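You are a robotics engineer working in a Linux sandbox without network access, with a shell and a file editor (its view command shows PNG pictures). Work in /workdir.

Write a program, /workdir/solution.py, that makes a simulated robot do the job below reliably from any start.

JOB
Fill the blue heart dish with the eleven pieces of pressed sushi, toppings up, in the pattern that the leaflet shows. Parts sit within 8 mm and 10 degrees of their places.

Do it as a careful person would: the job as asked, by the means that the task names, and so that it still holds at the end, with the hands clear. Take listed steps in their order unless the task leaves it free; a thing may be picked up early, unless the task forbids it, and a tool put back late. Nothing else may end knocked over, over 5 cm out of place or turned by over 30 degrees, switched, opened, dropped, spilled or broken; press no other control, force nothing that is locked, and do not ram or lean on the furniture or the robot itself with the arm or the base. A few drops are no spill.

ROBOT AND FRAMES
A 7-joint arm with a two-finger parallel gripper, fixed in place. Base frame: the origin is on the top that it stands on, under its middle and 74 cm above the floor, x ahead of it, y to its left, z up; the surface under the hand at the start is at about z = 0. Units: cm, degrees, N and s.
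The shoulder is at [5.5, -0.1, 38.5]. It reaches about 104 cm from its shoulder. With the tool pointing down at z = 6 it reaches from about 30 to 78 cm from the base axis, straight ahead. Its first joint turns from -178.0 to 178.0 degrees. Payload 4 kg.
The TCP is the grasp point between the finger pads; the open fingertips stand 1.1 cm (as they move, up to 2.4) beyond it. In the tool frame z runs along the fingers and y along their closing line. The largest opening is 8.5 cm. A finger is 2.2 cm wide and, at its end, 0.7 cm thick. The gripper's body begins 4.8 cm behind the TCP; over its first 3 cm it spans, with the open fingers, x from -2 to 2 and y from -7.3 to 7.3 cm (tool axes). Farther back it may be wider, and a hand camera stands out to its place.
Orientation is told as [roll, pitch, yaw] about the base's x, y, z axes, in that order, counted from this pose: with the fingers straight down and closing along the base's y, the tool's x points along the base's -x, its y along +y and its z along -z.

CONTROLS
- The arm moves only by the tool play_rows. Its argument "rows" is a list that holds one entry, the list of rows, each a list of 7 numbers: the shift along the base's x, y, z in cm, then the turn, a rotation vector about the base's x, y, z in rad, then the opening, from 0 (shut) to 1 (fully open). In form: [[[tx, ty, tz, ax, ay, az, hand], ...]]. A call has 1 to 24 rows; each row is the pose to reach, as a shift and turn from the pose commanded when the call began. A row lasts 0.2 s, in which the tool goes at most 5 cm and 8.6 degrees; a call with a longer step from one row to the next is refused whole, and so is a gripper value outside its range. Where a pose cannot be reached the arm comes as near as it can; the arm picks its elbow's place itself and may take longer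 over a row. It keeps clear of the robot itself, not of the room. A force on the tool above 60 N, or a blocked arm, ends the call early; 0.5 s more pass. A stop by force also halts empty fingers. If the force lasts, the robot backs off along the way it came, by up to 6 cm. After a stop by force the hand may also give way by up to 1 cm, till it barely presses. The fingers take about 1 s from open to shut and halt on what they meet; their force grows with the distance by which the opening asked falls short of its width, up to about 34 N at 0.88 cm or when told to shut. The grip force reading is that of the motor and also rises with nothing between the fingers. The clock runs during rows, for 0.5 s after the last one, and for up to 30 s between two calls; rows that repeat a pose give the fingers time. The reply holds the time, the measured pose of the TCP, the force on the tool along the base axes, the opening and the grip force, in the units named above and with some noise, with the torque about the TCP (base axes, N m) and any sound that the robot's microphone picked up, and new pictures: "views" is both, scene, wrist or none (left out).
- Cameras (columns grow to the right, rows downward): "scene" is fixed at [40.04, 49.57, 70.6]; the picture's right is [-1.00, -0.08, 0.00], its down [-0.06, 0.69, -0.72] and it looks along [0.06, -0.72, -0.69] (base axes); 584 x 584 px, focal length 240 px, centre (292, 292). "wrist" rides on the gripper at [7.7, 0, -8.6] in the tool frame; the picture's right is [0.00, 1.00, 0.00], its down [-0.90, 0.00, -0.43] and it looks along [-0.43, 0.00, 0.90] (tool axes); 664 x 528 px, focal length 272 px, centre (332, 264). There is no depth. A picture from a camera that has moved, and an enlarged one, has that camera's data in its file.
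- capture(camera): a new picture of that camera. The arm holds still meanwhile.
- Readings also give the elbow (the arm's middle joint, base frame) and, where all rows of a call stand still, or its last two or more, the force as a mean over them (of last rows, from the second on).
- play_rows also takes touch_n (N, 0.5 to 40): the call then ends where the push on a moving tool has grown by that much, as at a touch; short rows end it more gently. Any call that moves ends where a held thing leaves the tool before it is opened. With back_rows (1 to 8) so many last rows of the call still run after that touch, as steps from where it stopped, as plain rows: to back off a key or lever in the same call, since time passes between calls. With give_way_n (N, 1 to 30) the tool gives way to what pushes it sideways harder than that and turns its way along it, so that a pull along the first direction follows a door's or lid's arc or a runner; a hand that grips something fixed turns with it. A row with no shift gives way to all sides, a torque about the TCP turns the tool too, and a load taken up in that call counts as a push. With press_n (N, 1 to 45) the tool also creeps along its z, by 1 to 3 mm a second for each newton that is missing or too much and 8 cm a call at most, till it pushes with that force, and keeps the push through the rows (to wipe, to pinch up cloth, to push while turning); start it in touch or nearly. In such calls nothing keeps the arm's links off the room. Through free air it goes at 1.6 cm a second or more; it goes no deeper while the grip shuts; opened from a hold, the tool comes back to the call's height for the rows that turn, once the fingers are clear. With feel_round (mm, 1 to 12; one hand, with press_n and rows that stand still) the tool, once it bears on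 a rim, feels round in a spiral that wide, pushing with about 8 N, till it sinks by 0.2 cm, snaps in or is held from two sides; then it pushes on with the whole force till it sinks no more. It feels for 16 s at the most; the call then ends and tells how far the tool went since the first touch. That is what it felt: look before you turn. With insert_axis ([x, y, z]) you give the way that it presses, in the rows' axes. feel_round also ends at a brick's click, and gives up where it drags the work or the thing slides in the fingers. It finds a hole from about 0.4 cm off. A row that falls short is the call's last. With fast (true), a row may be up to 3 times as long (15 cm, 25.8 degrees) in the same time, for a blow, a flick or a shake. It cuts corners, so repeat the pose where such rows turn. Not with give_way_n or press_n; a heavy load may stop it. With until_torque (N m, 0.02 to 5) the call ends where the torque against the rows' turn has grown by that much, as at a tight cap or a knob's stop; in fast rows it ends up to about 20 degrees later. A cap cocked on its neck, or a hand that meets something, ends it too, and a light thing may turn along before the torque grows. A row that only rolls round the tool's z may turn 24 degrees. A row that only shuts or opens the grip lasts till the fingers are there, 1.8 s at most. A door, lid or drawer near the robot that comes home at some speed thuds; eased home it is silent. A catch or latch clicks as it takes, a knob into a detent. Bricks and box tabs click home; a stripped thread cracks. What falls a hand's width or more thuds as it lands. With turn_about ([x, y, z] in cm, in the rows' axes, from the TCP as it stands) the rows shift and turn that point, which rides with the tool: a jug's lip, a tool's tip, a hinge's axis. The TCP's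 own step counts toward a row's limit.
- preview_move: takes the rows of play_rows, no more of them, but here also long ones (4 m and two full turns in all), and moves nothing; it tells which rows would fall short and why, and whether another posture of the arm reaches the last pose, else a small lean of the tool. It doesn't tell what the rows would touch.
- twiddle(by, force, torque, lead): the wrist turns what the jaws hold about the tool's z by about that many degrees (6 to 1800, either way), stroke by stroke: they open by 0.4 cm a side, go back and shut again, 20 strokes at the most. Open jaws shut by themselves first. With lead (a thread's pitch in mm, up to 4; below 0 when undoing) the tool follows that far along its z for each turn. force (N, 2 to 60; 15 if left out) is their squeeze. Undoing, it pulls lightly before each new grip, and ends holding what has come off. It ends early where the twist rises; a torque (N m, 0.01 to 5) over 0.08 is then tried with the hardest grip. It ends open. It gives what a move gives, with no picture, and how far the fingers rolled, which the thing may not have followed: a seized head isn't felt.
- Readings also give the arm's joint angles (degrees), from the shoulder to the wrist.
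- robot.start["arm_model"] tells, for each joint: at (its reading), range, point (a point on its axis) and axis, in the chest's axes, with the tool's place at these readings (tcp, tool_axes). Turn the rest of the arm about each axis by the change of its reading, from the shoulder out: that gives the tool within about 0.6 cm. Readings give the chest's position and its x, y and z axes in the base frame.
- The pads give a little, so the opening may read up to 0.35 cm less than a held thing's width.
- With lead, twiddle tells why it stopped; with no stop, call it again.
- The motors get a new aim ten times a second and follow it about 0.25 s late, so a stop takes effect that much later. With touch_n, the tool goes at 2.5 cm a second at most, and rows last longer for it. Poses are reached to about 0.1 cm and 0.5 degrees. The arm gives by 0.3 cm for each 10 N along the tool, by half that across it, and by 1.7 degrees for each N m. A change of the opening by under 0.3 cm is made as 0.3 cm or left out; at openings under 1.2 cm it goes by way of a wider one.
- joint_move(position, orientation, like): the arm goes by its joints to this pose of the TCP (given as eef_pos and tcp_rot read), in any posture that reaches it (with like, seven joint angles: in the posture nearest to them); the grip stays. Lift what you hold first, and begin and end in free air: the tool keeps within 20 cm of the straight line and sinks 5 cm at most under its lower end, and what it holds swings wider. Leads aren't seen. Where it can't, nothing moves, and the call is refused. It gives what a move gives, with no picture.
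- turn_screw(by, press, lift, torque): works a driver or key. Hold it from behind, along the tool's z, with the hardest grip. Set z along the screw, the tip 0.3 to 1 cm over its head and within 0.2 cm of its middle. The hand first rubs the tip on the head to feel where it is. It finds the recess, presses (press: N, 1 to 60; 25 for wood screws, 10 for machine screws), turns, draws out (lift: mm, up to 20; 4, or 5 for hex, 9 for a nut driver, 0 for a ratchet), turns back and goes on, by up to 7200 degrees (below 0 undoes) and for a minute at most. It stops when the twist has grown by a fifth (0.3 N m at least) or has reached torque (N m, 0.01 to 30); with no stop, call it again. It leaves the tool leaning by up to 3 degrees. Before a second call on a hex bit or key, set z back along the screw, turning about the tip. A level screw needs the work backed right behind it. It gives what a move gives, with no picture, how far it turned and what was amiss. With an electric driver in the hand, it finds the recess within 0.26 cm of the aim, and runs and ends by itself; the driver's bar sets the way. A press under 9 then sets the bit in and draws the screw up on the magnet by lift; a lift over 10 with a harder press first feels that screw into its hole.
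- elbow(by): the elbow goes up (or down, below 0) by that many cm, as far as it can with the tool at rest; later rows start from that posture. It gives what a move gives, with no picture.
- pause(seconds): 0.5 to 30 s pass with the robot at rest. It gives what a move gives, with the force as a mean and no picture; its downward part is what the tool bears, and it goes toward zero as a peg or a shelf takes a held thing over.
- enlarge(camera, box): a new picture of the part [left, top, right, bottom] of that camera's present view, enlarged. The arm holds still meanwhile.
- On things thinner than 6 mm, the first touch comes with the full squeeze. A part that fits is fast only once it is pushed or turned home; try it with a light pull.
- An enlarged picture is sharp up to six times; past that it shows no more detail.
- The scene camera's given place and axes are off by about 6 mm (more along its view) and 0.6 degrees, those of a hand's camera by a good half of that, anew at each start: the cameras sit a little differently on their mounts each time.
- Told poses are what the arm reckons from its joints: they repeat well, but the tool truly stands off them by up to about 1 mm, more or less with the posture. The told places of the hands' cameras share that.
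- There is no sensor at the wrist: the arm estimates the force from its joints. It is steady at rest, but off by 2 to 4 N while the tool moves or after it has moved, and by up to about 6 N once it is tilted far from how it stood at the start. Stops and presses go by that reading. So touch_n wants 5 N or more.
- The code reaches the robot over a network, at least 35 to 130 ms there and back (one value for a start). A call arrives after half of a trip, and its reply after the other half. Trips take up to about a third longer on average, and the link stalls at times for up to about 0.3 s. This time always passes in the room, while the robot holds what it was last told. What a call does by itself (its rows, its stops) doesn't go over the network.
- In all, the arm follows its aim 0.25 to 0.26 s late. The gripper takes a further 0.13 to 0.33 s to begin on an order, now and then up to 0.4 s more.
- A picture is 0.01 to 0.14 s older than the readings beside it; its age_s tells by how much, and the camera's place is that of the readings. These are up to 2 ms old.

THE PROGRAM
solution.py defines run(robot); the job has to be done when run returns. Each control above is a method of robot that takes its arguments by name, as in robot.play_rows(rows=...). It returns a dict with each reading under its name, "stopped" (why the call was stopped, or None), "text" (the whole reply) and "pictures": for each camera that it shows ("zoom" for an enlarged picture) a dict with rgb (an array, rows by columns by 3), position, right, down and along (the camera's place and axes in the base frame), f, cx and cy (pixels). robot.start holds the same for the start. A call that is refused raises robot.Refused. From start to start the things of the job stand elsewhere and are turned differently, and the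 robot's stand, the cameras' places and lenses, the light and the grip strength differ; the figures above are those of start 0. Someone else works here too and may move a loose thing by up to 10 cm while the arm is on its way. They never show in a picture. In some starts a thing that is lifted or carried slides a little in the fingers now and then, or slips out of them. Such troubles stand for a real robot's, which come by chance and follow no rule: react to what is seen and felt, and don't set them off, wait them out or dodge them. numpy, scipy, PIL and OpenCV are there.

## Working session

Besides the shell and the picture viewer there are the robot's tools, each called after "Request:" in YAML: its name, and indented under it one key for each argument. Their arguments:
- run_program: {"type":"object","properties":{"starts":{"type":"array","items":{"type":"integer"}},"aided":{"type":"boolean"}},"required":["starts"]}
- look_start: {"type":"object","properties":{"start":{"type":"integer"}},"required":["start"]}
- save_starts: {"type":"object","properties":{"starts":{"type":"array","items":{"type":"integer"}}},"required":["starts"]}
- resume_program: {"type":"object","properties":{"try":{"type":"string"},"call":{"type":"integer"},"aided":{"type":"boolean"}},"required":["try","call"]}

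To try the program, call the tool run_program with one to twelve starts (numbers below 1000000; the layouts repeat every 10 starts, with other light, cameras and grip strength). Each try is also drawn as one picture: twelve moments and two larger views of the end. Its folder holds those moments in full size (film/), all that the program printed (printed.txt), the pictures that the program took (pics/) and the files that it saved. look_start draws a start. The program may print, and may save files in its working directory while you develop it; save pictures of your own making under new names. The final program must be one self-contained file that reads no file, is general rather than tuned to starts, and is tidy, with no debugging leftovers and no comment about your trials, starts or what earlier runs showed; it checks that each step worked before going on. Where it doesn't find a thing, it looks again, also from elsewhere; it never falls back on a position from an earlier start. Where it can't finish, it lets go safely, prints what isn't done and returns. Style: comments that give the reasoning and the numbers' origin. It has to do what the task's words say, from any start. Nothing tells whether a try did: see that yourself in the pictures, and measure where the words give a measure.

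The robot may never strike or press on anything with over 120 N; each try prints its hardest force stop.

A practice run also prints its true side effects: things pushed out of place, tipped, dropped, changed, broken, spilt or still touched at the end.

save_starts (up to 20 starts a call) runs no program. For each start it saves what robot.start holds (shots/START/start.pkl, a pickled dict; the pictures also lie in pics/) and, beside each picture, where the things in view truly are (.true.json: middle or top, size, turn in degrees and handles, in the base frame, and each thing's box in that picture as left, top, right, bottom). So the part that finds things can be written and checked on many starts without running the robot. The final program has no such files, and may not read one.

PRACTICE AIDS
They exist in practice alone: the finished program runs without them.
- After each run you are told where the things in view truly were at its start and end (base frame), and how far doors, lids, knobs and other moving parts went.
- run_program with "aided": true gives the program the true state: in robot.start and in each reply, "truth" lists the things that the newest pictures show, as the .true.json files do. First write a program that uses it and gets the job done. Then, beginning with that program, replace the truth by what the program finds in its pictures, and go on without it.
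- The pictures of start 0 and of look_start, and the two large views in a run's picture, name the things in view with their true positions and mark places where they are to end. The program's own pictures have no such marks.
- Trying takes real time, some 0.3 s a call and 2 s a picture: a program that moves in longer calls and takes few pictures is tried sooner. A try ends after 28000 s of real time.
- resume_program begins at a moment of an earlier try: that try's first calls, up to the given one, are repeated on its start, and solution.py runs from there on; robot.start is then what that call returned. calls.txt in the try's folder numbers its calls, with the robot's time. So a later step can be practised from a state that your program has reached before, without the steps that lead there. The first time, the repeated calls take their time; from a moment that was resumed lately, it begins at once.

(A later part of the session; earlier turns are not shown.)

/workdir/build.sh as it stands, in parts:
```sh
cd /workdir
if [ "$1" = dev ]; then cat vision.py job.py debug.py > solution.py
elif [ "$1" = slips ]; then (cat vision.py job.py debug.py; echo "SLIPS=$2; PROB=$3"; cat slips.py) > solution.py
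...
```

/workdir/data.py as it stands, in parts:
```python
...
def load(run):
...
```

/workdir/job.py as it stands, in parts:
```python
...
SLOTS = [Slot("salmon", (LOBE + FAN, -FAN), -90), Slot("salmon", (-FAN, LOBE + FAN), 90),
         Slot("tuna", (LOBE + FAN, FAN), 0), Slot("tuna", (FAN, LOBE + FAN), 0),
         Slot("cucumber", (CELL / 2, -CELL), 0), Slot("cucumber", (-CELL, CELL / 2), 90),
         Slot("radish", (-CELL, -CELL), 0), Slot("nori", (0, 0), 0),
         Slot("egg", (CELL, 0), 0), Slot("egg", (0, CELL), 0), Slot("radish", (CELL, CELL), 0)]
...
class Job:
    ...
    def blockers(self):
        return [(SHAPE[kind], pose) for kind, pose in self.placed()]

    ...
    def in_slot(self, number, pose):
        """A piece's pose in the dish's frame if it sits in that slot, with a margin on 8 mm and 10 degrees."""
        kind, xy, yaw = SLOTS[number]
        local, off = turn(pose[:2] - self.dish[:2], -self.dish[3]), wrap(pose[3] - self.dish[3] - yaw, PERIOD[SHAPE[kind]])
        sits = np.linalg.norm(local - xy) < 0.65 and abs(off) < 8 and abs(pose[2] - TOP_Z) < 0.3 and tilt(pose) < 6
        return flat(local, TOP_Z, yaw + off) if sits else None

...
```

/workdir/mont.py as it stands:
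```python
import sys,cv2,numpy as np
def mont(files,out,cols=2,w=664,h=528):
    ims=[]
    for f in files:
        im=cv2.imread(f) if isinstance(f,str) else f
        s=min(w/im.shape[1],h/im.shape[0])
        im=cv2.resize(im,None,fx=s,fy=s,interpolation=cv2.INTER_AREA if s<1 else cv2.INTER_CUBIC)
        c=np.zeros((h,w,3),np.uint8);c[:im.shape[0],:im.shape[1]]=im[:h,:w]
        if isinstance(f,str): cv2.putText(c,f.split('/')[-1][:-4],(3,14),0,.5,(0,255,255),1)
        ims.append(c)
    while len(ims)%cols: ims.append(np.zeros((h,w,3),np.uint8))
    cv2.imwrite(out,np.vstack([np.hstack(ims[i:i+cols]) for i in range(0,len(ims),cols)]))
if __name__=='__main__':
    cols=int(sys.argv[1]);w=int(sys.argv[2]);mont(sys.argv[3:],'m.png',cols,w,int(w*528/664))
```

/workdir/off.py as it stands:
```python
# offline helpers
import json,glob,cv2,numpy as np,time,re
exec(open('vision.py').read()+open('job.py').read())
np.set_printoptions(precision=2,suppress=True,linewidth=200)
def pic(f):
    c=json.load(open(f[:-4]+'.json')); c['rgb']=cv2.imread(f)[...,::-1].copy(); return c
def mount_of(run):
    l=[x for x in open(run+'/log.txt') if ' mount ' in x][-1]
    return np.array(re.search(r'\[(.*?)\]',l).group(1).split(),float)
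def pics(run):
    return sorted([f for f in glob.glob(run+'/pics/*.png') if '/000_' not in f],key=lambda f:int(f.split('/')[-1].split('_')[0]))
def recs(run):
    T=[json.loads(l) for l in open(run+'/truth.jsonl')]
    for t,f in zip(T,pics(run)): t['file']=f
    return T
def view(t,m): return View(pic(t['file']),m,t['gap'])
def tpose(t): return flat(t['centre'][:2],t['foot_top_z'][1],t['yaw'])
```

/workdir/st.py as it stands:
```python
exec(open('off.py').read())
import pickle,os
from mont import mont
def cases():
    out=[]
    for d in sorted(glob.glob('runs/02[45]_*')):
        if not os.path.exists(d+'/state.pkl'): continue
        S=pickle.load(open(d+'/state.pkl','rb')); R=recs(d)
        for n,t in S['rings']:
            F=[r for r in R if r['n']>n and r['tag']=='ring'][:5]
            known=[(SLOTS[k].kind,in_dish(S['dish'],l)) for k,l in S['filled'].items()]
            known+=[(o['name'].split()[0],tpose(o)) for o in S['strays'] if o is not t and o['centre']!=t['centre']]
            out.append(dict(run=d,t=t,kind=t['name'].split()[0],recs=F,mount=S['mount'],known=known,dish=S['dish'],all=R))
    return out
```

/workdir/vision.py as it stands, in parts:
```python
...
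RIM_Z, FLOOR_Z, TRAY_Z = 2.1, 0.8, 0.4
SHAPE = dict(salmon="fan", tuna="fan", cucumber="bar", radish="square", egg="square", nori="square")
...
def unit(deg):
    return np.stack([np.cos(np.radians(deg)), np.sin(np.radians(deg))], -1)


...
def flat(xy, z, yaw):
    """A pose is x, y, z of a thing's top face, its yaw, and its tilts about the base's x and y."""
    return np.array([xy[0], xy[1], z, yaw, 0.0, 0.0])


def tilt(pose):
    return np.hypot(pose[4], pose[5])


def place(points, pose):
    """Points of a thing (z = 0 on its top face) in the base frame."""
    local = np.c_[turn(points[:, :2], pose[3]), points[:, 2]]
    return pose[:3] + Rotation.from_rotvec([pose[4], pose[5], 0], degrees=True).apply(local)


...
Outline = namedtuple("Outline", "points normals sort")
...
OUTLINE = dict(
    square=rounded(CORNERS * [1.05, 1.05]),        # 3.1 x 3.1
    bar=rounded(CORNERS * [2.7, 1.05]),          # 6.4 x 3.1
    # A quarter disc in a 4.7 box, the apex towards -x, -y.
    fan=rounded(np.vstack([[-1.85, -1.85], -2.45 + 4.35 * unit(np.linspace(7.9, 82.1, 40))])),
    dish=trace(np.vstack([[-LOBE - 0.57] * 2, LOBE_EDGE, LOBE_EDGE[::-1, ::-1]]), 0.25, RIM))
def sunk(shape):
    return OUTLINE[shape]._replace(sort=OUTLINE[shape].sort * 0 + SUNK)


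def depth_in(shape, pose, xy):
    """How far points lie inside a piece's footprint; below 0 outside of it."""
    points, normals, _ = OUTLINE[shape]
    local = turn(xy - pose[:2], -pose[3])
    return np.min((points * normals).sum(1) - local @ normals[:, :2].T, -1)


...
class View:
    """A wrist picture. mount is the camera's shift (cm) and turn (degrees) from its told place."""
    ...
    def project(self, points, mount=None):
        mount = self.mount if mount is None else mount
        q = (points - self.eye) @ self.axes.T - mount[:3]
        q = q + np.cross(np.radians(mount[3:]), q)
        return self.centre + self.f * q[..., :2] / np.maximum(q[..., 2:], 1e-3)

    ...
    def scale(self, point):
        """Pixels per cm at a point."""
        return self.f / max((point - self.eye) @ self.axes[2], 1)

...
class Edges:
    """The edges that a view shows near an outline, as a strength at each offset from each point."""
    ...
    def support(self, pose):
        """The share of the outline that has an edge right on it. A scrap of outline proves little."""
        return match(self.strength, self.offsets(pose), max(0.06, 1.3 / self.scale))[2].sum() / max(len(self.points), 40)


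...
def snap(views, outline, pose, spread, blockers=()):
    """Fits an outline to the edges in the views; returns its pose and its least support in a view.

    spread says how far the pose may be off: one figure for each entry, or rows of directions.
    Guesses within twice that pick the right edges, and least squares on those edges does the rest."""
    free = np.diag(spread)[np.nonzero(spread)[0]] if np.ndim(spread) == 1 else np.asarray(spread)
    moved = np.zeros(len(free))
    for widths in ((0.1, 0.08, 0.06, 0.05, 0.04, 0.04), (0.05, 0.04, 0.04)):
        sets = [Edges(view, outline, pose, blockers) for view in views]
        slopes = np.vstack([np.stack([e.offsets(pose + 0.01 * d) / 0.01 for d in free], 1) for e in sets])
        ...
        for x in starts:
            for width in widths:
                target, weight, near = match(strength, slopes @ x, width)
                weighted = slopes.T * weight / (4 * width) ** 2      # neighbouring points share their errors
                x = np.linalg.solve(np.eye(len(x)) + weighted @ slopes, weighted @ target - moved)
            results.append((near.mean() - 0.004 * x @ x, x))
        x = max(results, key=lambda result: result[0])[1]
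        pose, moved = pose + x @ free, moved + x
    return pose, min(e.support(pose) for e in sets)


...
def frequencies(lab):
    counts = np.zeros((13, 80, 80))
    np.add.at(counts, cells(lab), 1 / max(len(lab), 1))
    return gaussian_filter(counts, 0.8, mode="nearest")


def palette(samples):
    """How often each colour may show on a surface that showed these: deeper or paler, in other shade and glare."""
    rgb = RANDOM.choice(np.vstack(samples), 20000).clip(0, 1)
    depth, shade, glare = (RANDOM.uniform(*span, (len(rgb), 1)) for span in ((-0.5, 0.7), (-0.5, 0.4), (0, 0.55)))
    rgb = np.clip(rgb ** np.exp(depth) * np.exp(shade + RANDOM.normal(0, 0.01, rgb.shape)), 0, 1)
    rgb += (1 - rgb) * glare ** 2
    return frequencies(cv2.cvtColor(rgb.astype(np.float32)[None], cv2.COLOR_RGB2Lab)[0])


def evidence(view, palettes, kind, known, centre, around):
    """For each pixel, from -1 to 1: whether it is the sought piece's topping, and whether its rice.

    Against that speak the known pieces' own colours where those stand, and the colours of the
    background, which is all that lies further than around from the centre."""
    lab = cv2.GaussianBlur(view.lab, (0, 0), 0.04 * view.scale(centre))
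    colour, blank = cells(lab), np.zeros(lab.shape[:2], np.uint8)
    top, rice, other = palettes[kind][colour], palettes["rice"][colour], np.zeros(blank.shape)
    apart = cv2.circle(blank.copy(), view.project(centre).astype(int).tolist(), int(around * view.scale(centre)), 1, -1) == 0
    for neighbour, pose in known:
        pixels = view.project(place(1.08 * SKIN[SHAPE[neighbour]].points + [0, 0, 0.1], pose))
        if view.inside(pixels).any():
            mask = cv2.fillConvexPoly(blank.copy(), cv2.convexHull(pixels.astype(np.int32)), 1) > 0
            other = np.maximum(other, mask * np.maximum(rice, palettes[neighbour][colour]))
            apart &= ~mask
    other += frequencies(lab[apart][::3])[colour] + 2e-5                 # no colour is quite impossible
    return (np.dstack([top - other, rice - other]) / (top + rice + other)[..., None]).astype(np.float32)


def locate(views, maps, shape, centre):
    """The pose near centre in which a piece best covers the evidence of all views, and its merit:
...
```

```bash
cd /workdir && cut -c1-420 runs/030_start0/log.txt
```

```text
start 3.6 [  35.   -8.   32. -110.    0.    0.] [-38.   6. -24. 118.   3.  56. -98.] elbow [ 9. -3. 80.] side -2 off 0.09 None
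  up 4.5 [  35.   -8.   32. -110.    0.    0.] [-38.   6. -24. 118.   3.  56. -98.] elbow [ 9. -3. 80.] side -2 off 0.08 None
t: 4.5
eef_pos: [34.76, -7.92, 31.97]
tcp_rot: [0.1, 0.0, 70.1]
wrist_force: [0.7, -0.5, 1.1]
torque: [0.03, -0.11, -0.06]
finger_gap: 8.51
grasp_force: 0.0
joint angles: [-37.5, 6.3, -23.8, 117.9, 3.0, 56.4, -97.7]
elbow: [9.1, -3.11, 80.3]
out of reach, approached as far as the arm can: row 1
chest position: [-0.02, -0.02, 38.49]
chest axes: [[1.0, 0.0, 0.0], [0.0, 1.0, 0.0], [0.0, 0.0, 1.0]]
w0 7.4 [ 33. -15.  19. -92.  25.   1.] [-67.  36. -28. 116.  -5.  47. -46.] elbow [ 15. -23.  73.] side -9 off 0.07 None
  up 8.5 [ 33. -15.  19. -92.  25.   1.] [-64.  35. -23. 116.  -9.  48. -42.] elbow [ 16. -22.  73.] side -7 off 0.07 None
w1 9.9 [ 33. -11.  10. -92.  25.   1.] [-58.  47. -21. 124. -10.  28. -41.] elbow [ 22. -26.  68.] side -9 off 0.07 None
w2 11.0 [ 33. -11.  16. -92.  25.   1.] [-59.  37. -22. 123. -11.  38. -43.] elbow [ 18. -22.  72.] side -8 off 0.09 None
w3 12.5 [ 33. -11.  18. -92.   0.   0.] [-25.  22.  -4. 132.   3.  25. -73.] elbow [20. -7. 77.] side -1 off 0.09 None
  up 13.3 [ 33. -11.  18. -92.   0.   0.] [-25.  22.  -4. 132.   3.  26. -73.] elbow [20. -7. 77.] side -1 off 0.06 None
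w4 16.5 [57.  4. 18.  6.  0.  0.] [-13.  46. -30.  90.  27.  52. -21.] elbow [35. -7. 68.] side -10 off 0.07 None
w5 19.9 [ 52.   4.  15.   6. -45.   0.] [ 23.  48.  27. 145.  18. -58. -23.] elbow [35. 12. 66.] side 10 off 0.12 None
  up 21.6 [ 52.   4.  15.   6. -45.   0.] [  8.  46.   5. 144.   5. -55.  -4.] elbow [36.  3. 68.] side 1 off 0.07 None
w6 23.5 [ 57.   4.  11.   6. -45.   0.] [  8.  53.   5. 135.   5. -53.  -5.] elbow [40.  4. 64.] side 1 off 0.04 None
w7 25.5 [ 52.   4.  16.   6. -45.   0.] [  4.  44.   0. 145.   2. -54.   0.] elbow [35.  1. 69.] side -1 off 0.04 None
high 28.4 [52.  5. 32.  6.  0.  0.] [ 1. 25. -7. 91.  3. 64. -3.] elbow [24. -0. 77.] side -2 off 0.05 None
  up 29.3 [52.  5. 32.  6.  0.  0.] [ 1. 25. -7. 91.  3. 64. -3.] elbow [24. -0. 77.] side -2 off 0.06 None
high 31.8 [ 33. -12.  32.  70.   0.   0.] [-65.   8. -45. 118.   7.  56.  86.] elbow [ 8. -5. 80.] side -4 off 0.10 None
  up 32.7 [ 33. -12.  32.  70.   0.   0.] [-65.   8. -45. 118.   7.  56.  86.] elbow [ 8. -5. 80.] side -4 off 0.08 None
high 37.8 [  35.   -8.   32. -110.    0.    0.] [-36.   6. -22. 118.   2.  56. -97.] elbow [ 9. -3. 80.] side -2 off 0.06 None
  up 38.7 [  35.   -8.   32. -110.    0.    0.] [-36.   6. -22. 118.   2.  56. -97.] elbow [ 9. -3. 80.] side -2 off 0.06 None
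w0 45.8 [ 36. -17.  19.  60. -20.  30.] [-67.  53. -42.  94.  13.  73.  77.] elbow [ 19. -31.  64.] side -15 off 0.05 None
  up 47.5 [ 36. -17.  19.  60. -20.  30.] [-54.  47. -19.  95.  -3.  72.  93.] elbow [ 23. -25.  67.] side -7 off 0.03 None
w1 48.9 [ 33. -11.  10.  60. -20.  30.] [-52.  54. -19. 107.  -2.  52.  92.] elbow [ 27. -27.  63.] side -8 off 0.06 None
w2 50.1 [ 33. -11.  16.  60. -20.  30.] [-53.  46. -21. 108.  -4.  59.  91.] elbow [ 24. -24.  68.] side -8 off 0.02 None
w3 51.9 [ 33. -11.  18.  60.   0.   0.] [-32.  23. -12. 132.  11.  25.  71.] elbow [20. -9. 77.] side -3 off 0.03 None
  up 52.8 [ 33. -11.  18.  60.   0.   0.] [-32.  23. -12. 132.  11.  26.  71.] elbow [20. -9. 77.] side -3 off 0.02 None
w4 55.4 [54.  5. 18. 96.  0.  0.] [ -7.  40. -20.  97.  18.  46.  74.] elbow [33. -4. 71.] side -7 off 0.05 None
w5 57.2 [ 54.   2.  17.  96. -35.   0.] [-40.  57. -41.  89.  -0.  54. 108.] elbow [ 32. -23.  62.] side -14 off 0.11 None
  up 58.9 [ 54.   2.  17.  96. -35.   0.] [-28.  50. -17.  90. -23.  57. 126.] elbow [ 34. -15.  66.] side -6 off 0.04 None
w6 59.9 [ 54.   5.  13.  96. -35.   0.] [-25.  54. -18.  92. -24.  49. 127.] elbow [ 37. -15.  63.] side -7 off 0.09 None
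w7 61.1 [ 54.   2.  18.  96. -35.   0.] [-28.  50. -17.  89. -24.  58. 127.] elbow [ 34. -15.  66.] side -6 off 0.06 None
high 65.7 [52.  5. 32.  6.  0.  0.] [15. 25. 13. 91. -6. 64.  5.] elbow [23.  4. 77.] side 2 off 0.05 None
  up 66.6 [52.  5. 32.  6.  0.  0.] [15. 25. 13. 91. -6. 64.  5.] elbow [23.  4. 77.] side 2 off 0.04 None
high 68.8 [ 33. -12.  32.  70.   0.   0.] [-34.   5. -10. 119.   1.  56.  94.] elbow [ 9. -3. 80.] side -1 off 0.04 None
  up 69.7 [ 33. -12.  32.  70.   0.   0.] [-34.   5. -10. 118.   1.  56.  93.] elbow [ 9. -3. 80.] side -1 off 0.07 None
high 74.8 [  35.   -8.   32. -110.    0.    0.] [-15.   5.   1. 119.   0.  56. -94.] elbow [ 9. -1. 80.] side -0 off 0.08 None
  up 75.7 [  35.   -8.   32. -110.    0.    0.] [-15.   5.   1. 119.   0.  56. -94.] elbow [ 9. -1. 80.] side -0 off 0.08 None
w0 77.8 [  39.   -9.   19. -110.  -20.  -30.] [  -4.   46.    1.   93.   12.   75. -106.] elbow [36. -3. 68.] side -0 off 0.11 None
  up 78.7 [  39.   -9.   19. -110.  -20.  -30.] [  -4.   46.    1.   94.   12.   75. -106.] elbow [36. -3. 68.] side -0 off 0.08 None
w1 80.4 [  33.  -11.   10. -110.  -20.  -30.] [  -7.   52.    2.  107.   15.   55. -109.] elbow [39. -4. 64.] side 0 off 0.05 None
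w2 81.6 [  33.  -11.   16. -110.  -20.  -30.] [  -6.   44.    2.  107.   14.   62. -106.] elbow [35. -4. 69.] side 0 off 0.08 None
w3 83.4 [  33.  -11.   18. -110.    0.    0.] [-27.  22.  -6. 133.   5.  25. -93.] elbow [20. -8. 77.] side -2 off 0.05 None
  up 84.3 [  33.  -11.   18. -110.    0.    0.] [-27.  23.  -6. 132.   5.  25. -93.] elbow [20. -8. 77.] side -2 off 0.07 None
w4 86.4 [ 16. -23.  18. -65.   0.   0.] [-84.  21. -22. 140.  20.  23. -21.] elbow [  7. -15.  78.] side -5 off 0.07 None
w5 87.7 [ 17. -23.  16. -65.  20.   0.] [-82.  37. -22. 121.  16.  46. -17.] elbow [  9. -25.  72.] side -8 off 0.06 None
  up 88.8 [ 17. -23.  16. -65.  20.   0.] [-76.  35. -14. 122.  10.  44. -10.] elbow [ 11. -24.  73.] side -5 off 0.06 None
w6 89.8 [ 16. -22.  11. -65.  20.   0.] [-74.  41. -11. 126.  12.  35. -12.] elbow [ 13. -27.  70.] side -5 off 0.04 None
w7 90.8 [ 17. -24.  16. -65.  20.   0.] [-75.  34. -13. 121.   9.  45. -10.] elbow [ 12. -23.  73.] side -5 off 0.10 None
high 95.6 [52.  5. 32.  6.  0.  0.] [-21.  31. -41.  90.  22.  68. -19.] elbow [26. -8. 75.] side -10 off 0.08 None
  up 97.2 [52.  5. 32.  6.  0.  0.] [ -8.  27. -21.  90.  10.  65.  -9.] elbow [24. -3. 76.] side -5 off 0.13 None
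high 99.4 [ 33. -12.  32.  70.   0.   0.] [-83.  15. -69. 117.  16.  58.  77.] elbow [  6. -10.  79.] side -9 off 0.12 None
  up 100.7 [ 33. -12.  32.  70.   0.   0.] [-77.  12. -60. 117.  12.  57.  82.] elbow [ 7. -8. 80.] side -7 off 0.14 None
high 106.4 [  35.   -8.   32. -110.    0.    0.] [-42.   7. -29. 118.   4.  57. -98.] elbow [ 9. -4. 80.] side -3 off 0.09 None
  up 107.3 [  35.   -8.   32. -110.    0.    0.] [-42.   7. -29. 118.   4.  57. -98.] elbow [ 9. -4. 80.] side -3 off 0.10 None
```

```bash
cd /workdir && cat mkcases.py t14.py; ls -la cases.pkl; nproc
```

```text
exec(open('t13.py').read().split("if __name__")[0]); exec(open('st.py').read().split("import pickle")[1].join(["import pickle",""]))
out=[]; rng=np.random.default_rng(1); cc={}
for c in cases():
    if c['run'] not in cc: cc[c['run']]=colours_of(c['run'],9999)
    out.append(dict(name=c['run'][5:],files=[(r['file'],r['gap']) for r in c['recs']],mount=c['mount'],known=c['known'],t=c['t'],col=cc[c['run']],kind=c['kind'],centre=np.array([*(c['t']['centre'][:2]+rng.normal(0,.7,2)),2.7]),pos=True))
for d in sorted(glob.glob('runs/02[7-9]_*')+glob.glob('runs/0[3-9]?_*')):
    if not os.path.exists(d+'/truth.jsonl'): continue
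    L=open(d+'/log.txt').read().split('\n')
    for i,l in enumerate(L):
        if 'NOTE locate' not in l: continue
        n=int(re.search(r'#(\d+)',l).group(1)); cen=np.array(re.search(r'\[(.*?)\]',l).group(1).split(),float)
        nxt=[x for x in L[i:] if ' hunt ' in x]
        kind=nxt[0].split('NOTE')[1].split()[0] if nxt else re.search(r'a (\w+) piece',open(d+'/printed.txt').read()).group(1)
        try: c=case(d,n,kind,cen)
        except Exception as e: print(d,n,e); continue
        R=[r for r in recs(d) if r['n']<=n and r['tag']=='ring'][-5:]
        pos=c['t']['name'].startswith(kind) and np.linalg.norm(cen[:2]-c['t']['centre'][:2])<3.2 and re.search(r'\] merit.* (\w+) ?\w? \[',l) and not (c['t']['tilt']==0 and not nxt)
        known=c['known'] if pos else c['known']+[(c['t']['name'].split()[0],tpose(c['t']))]*int(c['t']['tilt']==0)
        if not pos and c['t']['tilt']>0 and np.linalg.norm(cen[:2]-c['t']['centre'][:2])<6: continue
        out.append(dict(name=d[5:]+'#%d'%n,files=[(r['file'],r['gap']) for r in R],mount=mount_of(d),known=known,t=c['t'],col=c['col'],kind=kind,centre=cen,pos=bool(pos)))
pickle.dump(out,open('cases.pkl','wb')); print(len(out),sum(c['pos'] for c in out))
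import os; os.environ['OMP_NUM_THREADS']=os.environ['OPENBLAS_NUM_THREADS']='1'
exec(open('off.py').read()); import pickle,sys
from multiprocessing import Pool
cv2.setNumThreads(1)
C=pickle.load(open('cases.pkl','rb'))
def pal2(samples,g0,g1,b0,b1,gl,j):
    rgb = RANDOM.choice(np.vstack(samples), 20000).clip(0,1); n=(len(rgb),1)
    rgb = rgb ** np.exp(RANDOM.uniform(g0,g1,n))
    rgb = np.clip(rgb * np.exp(RANDOM.uniform(b0, b1, n)+RANDOM.normal(0,j,rgb.shape)), 0, 1)
    rgb += (1 - rgb) * gl * RANDOM.random(n) ** 2
    return frequencies(cv2.cvtColor(rgb.astype(np.float32)[None], cv2.COLOR_RGB2Lab)[0])
def one(a):
    i,P=a; c=C[i]; V=[View(pic(f),c['mount'],g) for f,g in c['files']]
    pal={n:(pal2(s,*P) if P else palette(s)) for n,s in c['col'].items()}
    p,s=locate(V,[evidence(v,pal,c['kind'],c['known'],c['centre'],4.5) for v in V],SHAPE[c['kind']],c['centre'])
    return s,np.linalg.norm(place(np.array([[0,0,-1.15]]),p)[0]-c['t']['centre']),tilt(p)-c['t']['tilt']
for P in eval(sys.argv[1]):
    with Pool(int(os.cpu_count())) as pool: R=pool.map(one,[(i,P) for i in range(len(C))])
    print(P,'\n pos',' '.join('%d%s'%(100*r[0],'(!%s %s %.1f/%d)'%(c['name'],c['kind'],*r[1:]) if r[1]>.4 or abs(r[2])>8 else '') for r,c in zip(R,C) if c['pos']),'\n neg',' '.join('%d'%(100*r[0]) for r,c in zip(R,C) if not c['pos']),flush=True)
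-rw-r--r-- 1 agent agent 359596 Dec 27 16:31 cases.pkl
2
```

```bash
cd /workdir && cat > t15.py <<'E'
exec(open('off.py').read()); import pickle
from mont import mont
def grain(view,centre):
    s=view.scale(centre)
    L=cv2.GaussianBlur(view.lab[...,0],(0,0),0.035*s)
    gx,gy=(cv2.Sobel(L,-1,k,1-k)/8*s for k in (1,0))
    a,b,c=(cv2.GaussianBlur(m,(0,0),0.2*s) for m in (gx*gx,gy*gy,gx*gy))
    return np.sqrt(np.maximum((a+b)/2-np.hypot((a-b)/2,c),0))/(cv2.GaussianBlur(L,(0,0),0.2*s)+10)
if __name__=='__main__':
  ims=[]
  for d,n,c in (('runs/028_start117',77,[33,-11.5,2]),('runs/028_start121',322,[51.8,19.1,2]),('runs/028_start121',138,[47.5,.8,2]),('runs/028_start118',224,[18.3,-20.1,3]),('runs/028_start120',289,[38.7,5.6,2]),('runs/028_start120',191,[54.8,3.2,2])):
    R=[r for r in recs(d) if r['n']<=n and r['tag']=='ring'][-5:]; m=mount_of(d); c=np.array(c,float)
    for r in R[0],R[3]:
        v=view(r,m); g=grain(v,c); x,y=v.project(c).astype(int); h=int(4.5*v.scale(c)); sl=np.s_[max(0,y-h):y+h,max(0,x-h):x+h]
        ims+=[(v.rgb[...,::-1]*255).astype(np.uint8)[sl],cv2.applyColorMap((g*255/0.8).clip(0,255).astype(np.uint8),cv2.COLORMAP_JET)[sl]]
  mont(ims,'m.png',6,230,230)
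E
python3 t15.py
```

```text
(no output)
```

View /workdir/m.png

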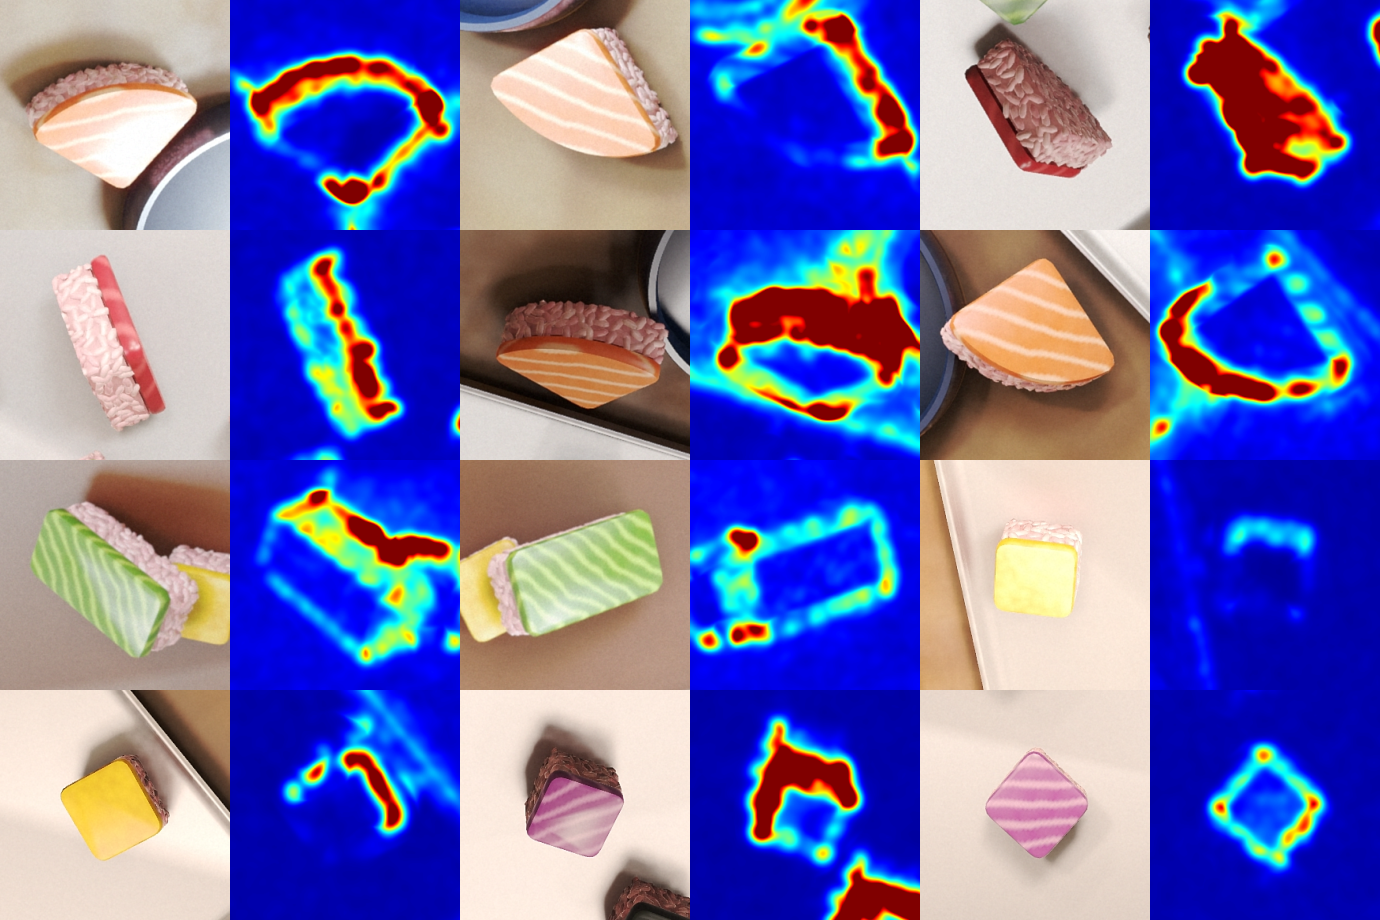

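```bash
cd /workdir && python3 - <<'E'
s=open('vision.py').read()
s=s.replace('''def evidence(view, palettes''','''def graininess(view, scale):
    """From 0 to 1: whether the brightness changes in all directions, as on rice and not on stripes.
    Even overexposed rice changes by 0.2 of its brightness per cm, and toppings by under 0.12."""
    light = cv2.GaussianBlur(view.lab[..., 0], (0, 0), 0.035 * scale)
    gx, gy = (cv2.Sobel(light, -1, k, 1 - k) / 8 * scale for k in (1, 0))
    xx, yy, xy, mean = (cv2.GaussianBlur(m, (0, 0), 0.2 * scale) for m in (gx * gx, gy * gy, gx * gy, light + 10))
    least = ((xx + yy) / 2 - np.hypot((xx - yy) / 2, xy)) / (0.15 * mean) ** 2
    return least ** 2 / (least ** 2 + 1)


def evidence(view, palettes''')
s=s.replace('''    top, rice, other = palettes[kind][colour], palettes["rice"][colour], np.zeros(blank.shape)
''','''    top, other = palettes[kind][colour], np.zeros(blank.shape)
    rice = palettes["rice"][colour] * graininess(view, view.scale(centre))
''')
open('vision.py','w').write(s)
s=open('mkcases.py').read()
s=s.replace("        try: c=case","        if '121' in d and n>460 or '117' in d and '028' in d and 100<n<130: continue\n        try: c=case")
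open('mkcases.py','w').write(s)
E
time python3 mkcases.py && time python3 t14.py "[None,(-.7,.7,-.5,.5,.5,.01)]"
```

```text
72 55
None 
 pos 68 69 88 67 62 70 77 66 56 69 67 77 71 62 54 65 69 63 50 82 70 58 70 86 60 57 29 42 53 56 86 68 89 69 90 41 93 61 80 64(!028_start120#191 radish 0.2/10) 71 66(!028_start120#289 egg 0.1/11) 76 79 83 85 79 84 80 67(!028_start121#297 tuna 0.4/-1) 54 44 37(!028_start121#372 tuna 0.4/-1) 34 57 
 neg -3 -6 -1 -10 -1 -17 -51 -57 -23 -12 -34 -38 -62 -51 -67 -44 -53
(-0.7, 0.7, -0.5, 0.5, 0.5, 0.01) 
 pos 65 75 88 67 63 65 72 61 57 68 66 79 70 62 53 62 68 61 54 83 63 51 63 86 54 49 18 59 69 70 88 65 89 69 88 42 90 53 74 59(!028_start120#191 radish 0.2/10) 67 61(!028_start120#289 egg 0.1/9) 74 81 84 83 79 83 80 65 55 46 41(!028_start121#372 tuna 0.4/0) 37 55 
 neg -1 -19 -3 -6 -3 -19 -52 -57 -16 -11 -32 -36 -53 -51 -68 -45 -57
real	0m43.465s
user	1m9.699s
sys	0m2.414s

real	8m12.547s
user	15m4.518s
sys	0m32.773s
```

```bash
cd /workdir && cat > t16.py <<'E'
import os; os.environ['OMP_NUM_THREADS']=os.environ['OPENBLAS_NUM_THREADS']='1'
exec(open('off.py').read()); import pickle,sys
from multiprocessing import Pool
cv2.setNumThreads(1)
C=[c for c in pickle.load(open('cases.pkl','rb')) if c['pos']]
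print(C[26]['name'],C[26]['kind'],C[26]['t'])
C=[c for c in C if c['t']['tilt']<25]
def one(i):
    c=C[i]; V=[View(pic(f),c['mount'],g) for f,g in c['files']]; sh=SHAPE[c['kind']]
    pal={n:palette(s) for n,s in c['col'].items()}
    p,s=locate(V,[evidence(v,pal,c['kind'],c['known'],c['centre'],4.5) for v in V],sh,c['centre'])
    out='%-20s %-8s true %2d got %2d m%.2f'%(c['name'],c['kind'],c['t']['tilt'],tilt(p),s)
    for o in OUTLINE[sh],sunk(sh):
        l,q=snap(V,o,flat(p[:2],p[2],p[3]),[.15,.15,.15,3,0,0]); qs=[Edges(v,o,l,()).support(l) for v in V]
        f,_=snap(V,o,l,[.1,.1,.1,2,2,2])
        out+=' | min %.2f med %.2f dz %5.2f free %2d'%(q,np.median(qs),l[2]-c['t']['centre'][2]-1.15,tilt(f))
    return out
with Pool(2) as pool: print('\n'.join(sorted(pool.map(one,range(len(C))),key=lambda s:s[30:])))
E
time python3 t16.py
```

```text
027_start118#215 tuna {'name': 'tuna sushi fan', 'centre': [47.0, 7.9, 2.9], 'size': [4.7, 4.7, 2.3], 'yaw': -56.0, 'tilt': 48, 'foot_top_z': [0.3, 5.4]}
028_start118#279     cucumber true  0 got  0 m0.41 | min 0.75 med 0.84 dz  0.01 free  0 | min 0.71 med 0.75 dz  0.01 free  0
028_start118#329     cucumber true  0 got  0 m0.63 | min 0.77 med 0.81 dz -0.06 free  1 | min 0.74 med 0.85 dz -0.09 free  1
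028_start118#359     cucumber true  0 got  0 m0.80 | min 0.60 med 0.80 dz  0.01 free  0 | min 0.78 med 0.84 dz  0.00 free  0
028_start117#197     salmon   true  0 got  1 m0.56 | min 0.64 med 0.75 dz  0.05 free  0 | min 0.73 med 0.74 dz  0.04 free  1
025_start115         egg      true  0 got  1 m0.66 | min 0.63 med 0.90 dz  0.13 free  0 | min 0.65 med 0.83 dz  0.16 free  0
025_start119         radish   true  0 got  1 m0.69 | min 0.49 med 0.81 dz  0.05 free  0 | min 0.60 med 0.77 dz  0.07 free  0
025_start111         egg      true  0 got  1 m0.78 | min 0.76 med 0.86 dz  0.01 free  0 | min 0.73 med 0.83 dz  0.04 free  1
028_start118#249     cucumber true  0 got  1 m0.90 | min 0.78 med 0.81 dz  0.05 free  0 | min 0.73 med 0.81 dz  0.05 free  0
025_start115         egg      true  0 got  2 m0.55 | min 0.78 med 0.84 dz  0.09 free  0 | min 0.69 med 0.79 dz  0.13 free  0
028_start121#221     salmon   true  0 got  2 m0.81 | min 0.65 med 0.69 dz  0.07 free  0 | min 0.70 med 0.79 dz  0.09 free  2
027_start117#113     salmon   true  0 got  2 m0.83 | min 0.32 med 0.75 dz  0.11 free  0 | min 0.52 med 0.77 dz  0.12 free  1
028_start121#107     salmon   true  0 got  2 m0.84 | min 0.69 med 0.80 dz -0.02 free  1 | min 0.61 med 0.80 dz -0.03 free  2
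028_start121#189     salmon   true  0 got  3 m0.85 | min 0.73 med 0.80 dz  0.04 free  0 | min 0.73 med 0.81 dz  0.07 free  1
024_start102         egg      true  0 got  4 m0.68 | min 0.87 med 0.89 dz -0.01 free  0 | min 0.82 med 0.83 dz  0.02 free  0
028_start120#314     egg      true  0 got  4 m0.76 | min 0.72 med 0.88 dz  0.01 free  0 | min 0.77 med 0.82 dz  0.02 free  1
027_start118#120     tuna     true  0 got  4 m0.87 | min 0.71 med 0.82 dz -0.01 free  1 | min 0.76 med 0.81 dz -0.03 free  1
028_start117#77      salmon   true  0 got  5 m0.43 | min 0.60 med 0.75 dz  0.09 free  0 | min 0.67 med 0.81 dz  0.09 free  0
028_start120#216     radish   true  0 got  5 m0.71 | min 0.62 med 0.84 dz  0.01 free  0 | min 0.72 med 0.82 dz  0.01 free  0
028_start117#135     salmon   true  0 got  6 m0.54 | min 0.53 med 0.72 dz  0.13 free  1 | min 0.64 med 0.78 dz  0.13 free  1
028_start118#140     tuna     true  0 got  6 m0.89 | min 0.68 med 0.80 dz -0.07 free  1 | min 0.69 med 0.77 dz -0.08 free  1
028_start118#304     cucumber true  0 got  9 m0.93 | min 0.68 med 0.79 dz -0.03 free  0 | min 0.67 med 0.81 dz -0.04 free  0
028_start120#191     radish   true  0 got 10 m0.62 | min 0.56 med 0.70 dz -0.06 free  0 | min 0.62 med 0.75 dz -0.11 free  2
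028_start120#289     egg      true  0 got 11 m0.66 | min 0.38 med 0.86 dz  0.04 free  1 | min 0.40 med 0.84 dz  0.03 free  2
028_start121#81      salmon   true 17 got 16 m0.80 | min 0.26 med 0.42 dz -0.11 free  0 | min 0.33 med 0.46 dz -0.19 free  4
024_start104         tuna     true 22 got 23 m0.88 | min 0.24 med 0.41 dz -0.21 free  2 | min 0.46 med 0.51 dz -0.29 free  0
real	1m36.049s
user	3m1.191s
sys	0m5.913s
```

```bash
cd /workdir && cat > t17.py <<'E'
exec(open('off.py').read()); import pickle,sys
from mont import mont
C=[c for c in pickle.load(open('cases.pkl','rb')) if c['pos']]
ims=[]
for i in eval(sys.argv[1]):
    c=C[i]; V=[View(pic(f),c['mount'],g) for f,g in c['files']]; pal={n:palette(s) for n,s in c['col'].items()}
    M=[evidence(v,pal,c['kind'],c['known'],c['centre'],4.5) for v in V]; print(c['name'],c['centre'],c['t'])
    ims+=[(v.rgb[...,::-1]*255).astype(np.uint8) for v in V]+[(np.dstack([0*m[...,0],m[...,1],m[...,0]]).clip(0)*255+40*(np.abs(m).min(2,keepdims=True)<.5)).clip(0,255).astype(np.uint8) for m in M]
mont(ims,'m.png',5,270,215)
E
python3 t17.py "[26,53]"
```

```text
027_start118#215 [46.66 10.89  2.7 ] {'name': 'tuna sushi fan', 'centre': [47.0, 7.9, 2.9], 'size': [4.7, 4.7, 2.3], 'yaw': -56.0, 'tilt': 48, 'foot_top_z': [0.3, 5.4]}
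028_start121#407 [54.01 21.49  2.7 ] {'name': 'tuna sushi fan', 'centre': [53.1, 23.4, 1.8], 'size': [4.7, 4.7, 2.3], 'yaw': -63.0, 'tilt': 90, 'foot_top_z': [-1.6, 5.1]}
```

View /workdir/m.png

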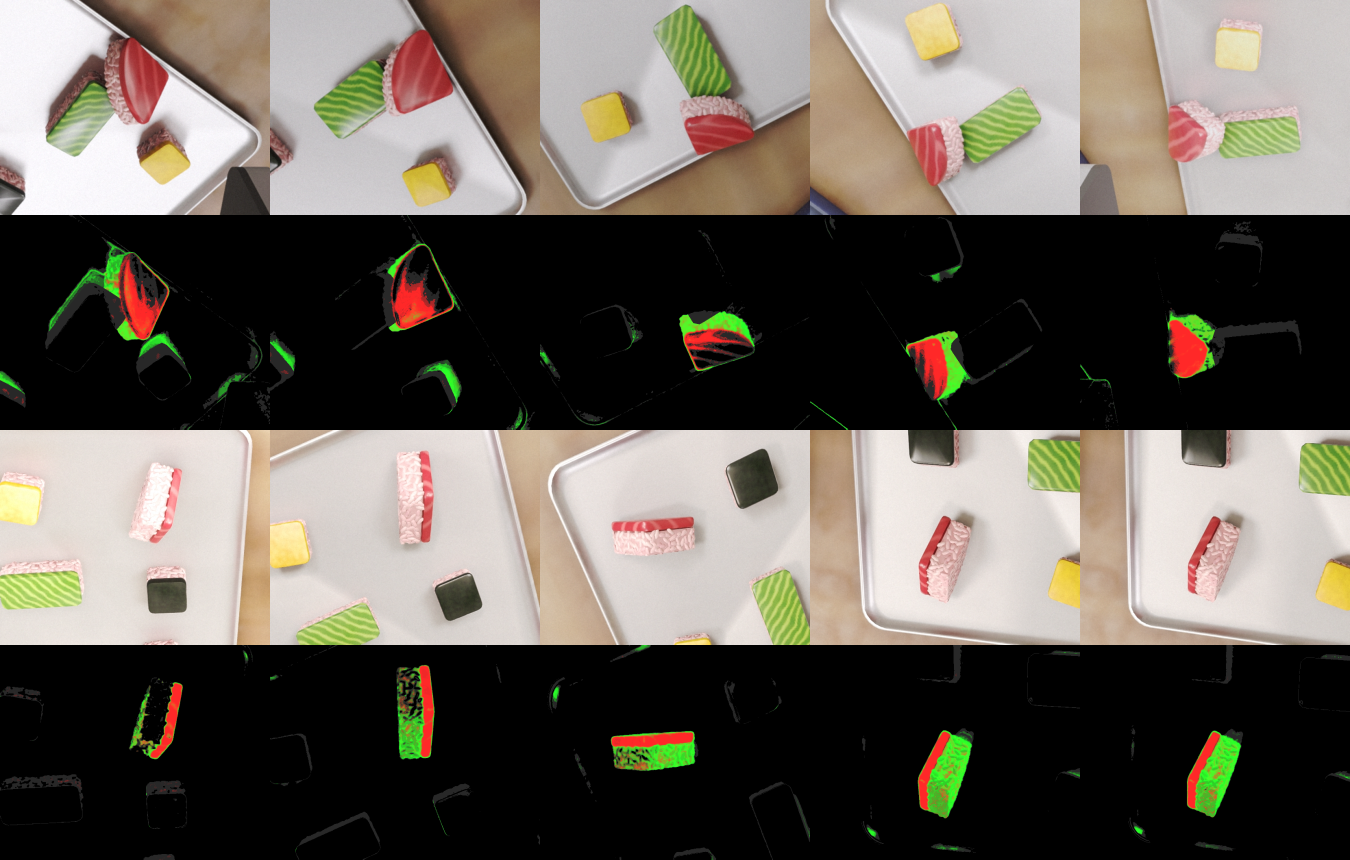

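```bash
cd /workdir && python3 - <<'E'
s=open('vision.py').read()
s=s.replace('''    top, other = palettes[kind][colour], np.zeros(blank.shape)
    rice = palettes["rice"][colour] * graininess(view, view.scale(centre))
''','''    grainy = graininess(view, view.scale(centre))
    top, rice, other = palettes[kind][colour], palettes["rice"][colour] * grainy, np.zeros(blank.shape)
''')
s=s.replace('''    other += frequencies(lab[apart][::3])[colour] + 2e-5                 # no colour is quite impossible''','''    other += frequencies(lab[apart][::3])[colour] * (1 - 0.7 * grainy) + 2e-5        # no colour is impossible''')
s=s.replace('''((-0.5, 0.7), (-0.5, 0.4), (0, 0.55))''','''((-0.65, 0.7), (-0.5, 0.5), (0, 0.68))''')
s=s.replace("returns its pose and its least support in a view","returns its pose and its median support in them").replace("return pose, min(e.support(pose) for e in sets)","return pose, np.median([e.support(pose) for e in sets])")
open('vision.py','w').write(s)
E
sed -i "s/c\['centre'\],4.5)/c['centre'],6)/" t14.py t16.py t17.py; time python3 t14.py "[None]"
```

```text
None 
 pos 65 78(!024_start102 nori 0.1/-8) 89 72 69 71 75 70 61 72 67 80 77 69 54 65 69 66 54 85 66 68 67 88 57 57 53 63 68 70 89 67 90 70 91 47 93(!028_start118#304 cucumber 0.3/10) 85 86 62(!028_start120#191 radish 0.2/10) 71(!028_start120#216 radish 0.2/11) 72(!028_start120#289 egg 0.1/12) 77 83 85 86 81 86 87 70(!028_start121#297 tuna 0.4/-1) 60 53 48(!028_start121#372 tuna 0.4/0) 45 58 
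 neg 15 -4 0 16 0 -2 -48 -53 4 -12 -26 -26 -45 -48 -62 -42 -50
real	4m12.579s
user	7m41.202s
sys	0m17.411s
```

```bash
cd /workdir && grep -h dish_under_hand runs/02[5-8]_*/log.txt | grep -o 'q0\.[0-9]*' | sort | uniq -c | head -12 | tr '\n' ' '; cat > t18.py <<'E'
exec(open('off.py').read())
rng=np.random.default_rng(0); P=[[],[]]; N=[[],[]]
for d in ['runs/025_start110','runs/025_start111','runs/025_start113','runs/025_start116','runs/028_start120']:
    m=mount_of(d); R=recs(d)
    for i,r in enumerate(R):
        if r['tag']!='set_in': continue
        low=R[i-1]['tag']=='set_in'
        T=r['truth']; D=[t for t in T if t['name']=='heart dish']
        if not D: continue
        dd=D[0]; dish=flat(np.array(dd['centre'][:2])-(7.68-4.95*2**.5)*unit(dd['yaw']+90),2.1,dd['yaw']+45)
        S=[t for t in T if t['name'].split()[0] in SHAPE]; H=[t for t in S if t['centre'][2]>2.15]
        if not H: continue
        J=Job.__new__(Job); J.dish=dish; J.filled={}; J.failures=0
        for k in range(11):
            for t in S:
                p=tpose(t)
                if t['name'].startswith(SLOTS[k].kind) and t['centre'][2]<2.1 and J.in_slot(k,p) is not None: J.filled[k]=J.in_slot(k,p)
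        held=(SHAPE[H[0]['name'].split()[0]],tpose(H[0])); v=view(r,m)
        def sup(dish):
            J.dish=dish; parts=[OUTLINE['dish']]
            for number, local in J.filled.items():
                points, normals, sort = OUTLINE[SHAPE[SLOTS[number].kind]]
                parts.append((place(points, local - [0, 0, RIM_Z, 0, 0, 0]), place(normals, local * [0, 0, 0, 1, 0, 0]), sort))
            return snap([v],Outline(*map(np.concatenate, zip(*parts))),dish,[.12,.12,0,.5,0,0],J.blockers()+[held])[1]
        P[low].append(sup(dish))
        for _ in range(2): N[low].append(sup(dish+[*(rng.uniform(1,4)*unit(rng.uniform(0,360))),0,rng.normal(0,5),0,0]))
for k in 0,1: print('low',k,'pos',np.sort(P[k])[:12],'neg',np.sort(N[k])[-12:],len(P[k]))
E
time python3 t18.py
```

```text
      1 q0.53       1 q0.62       1 q0.64       1 q0.65       1 q0.66       2 q0.69       1 q0.73       3 q0.74       4 q0.75       2 q0.76       5 q0.77       4 q0.78 low 0 pos [0.67 0.69 0.73 0.73 0.73 0.74 0.74 0.75 0.75 0.79 0.79 0.8 ] neg [0.19 0.19 0.2  0.21 0.22 0.22 0.22 0.24 0.26 0.26 0.27 0.29] 29
low 1 pos [0.   0.   0.   0.   0.   0.22 0.3  0.31 0.33 0.38 0.41 0.64] neg [0.17 0.18 0.21 0.21 0.22 0.23 0.24 0.24 0.25 0.25 0.27 0.39] 28
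real	0m18.627s
user	0m29.474s
sys	0m0.548s
```

```bash
cd /workdir; python3 - <<'E'
exec(open('off.py').read())
p=OUTLINE['fan'].points[:,:2]
for d in (1,1),(1,-1),(1,0): v=np.array(d)/np.linalg.norm(d); print(d,np.ptp(p@v),(p@v).max()+(p@v).min())
g=np.array(list(product(np.arange(-3,3,.05),repeat=2))); print(g[depth_in('fan',np.zeros(6),g)>0].mean(0))
E
```

```text
(1, 1) 4.478879827434806 -1.7297626907785164
(1, -1) 6.22382472442394 -0.004047453562904035
(1, 0) 4.69075429866885 0.006640716107322753
[-0.34 -0.34]
```

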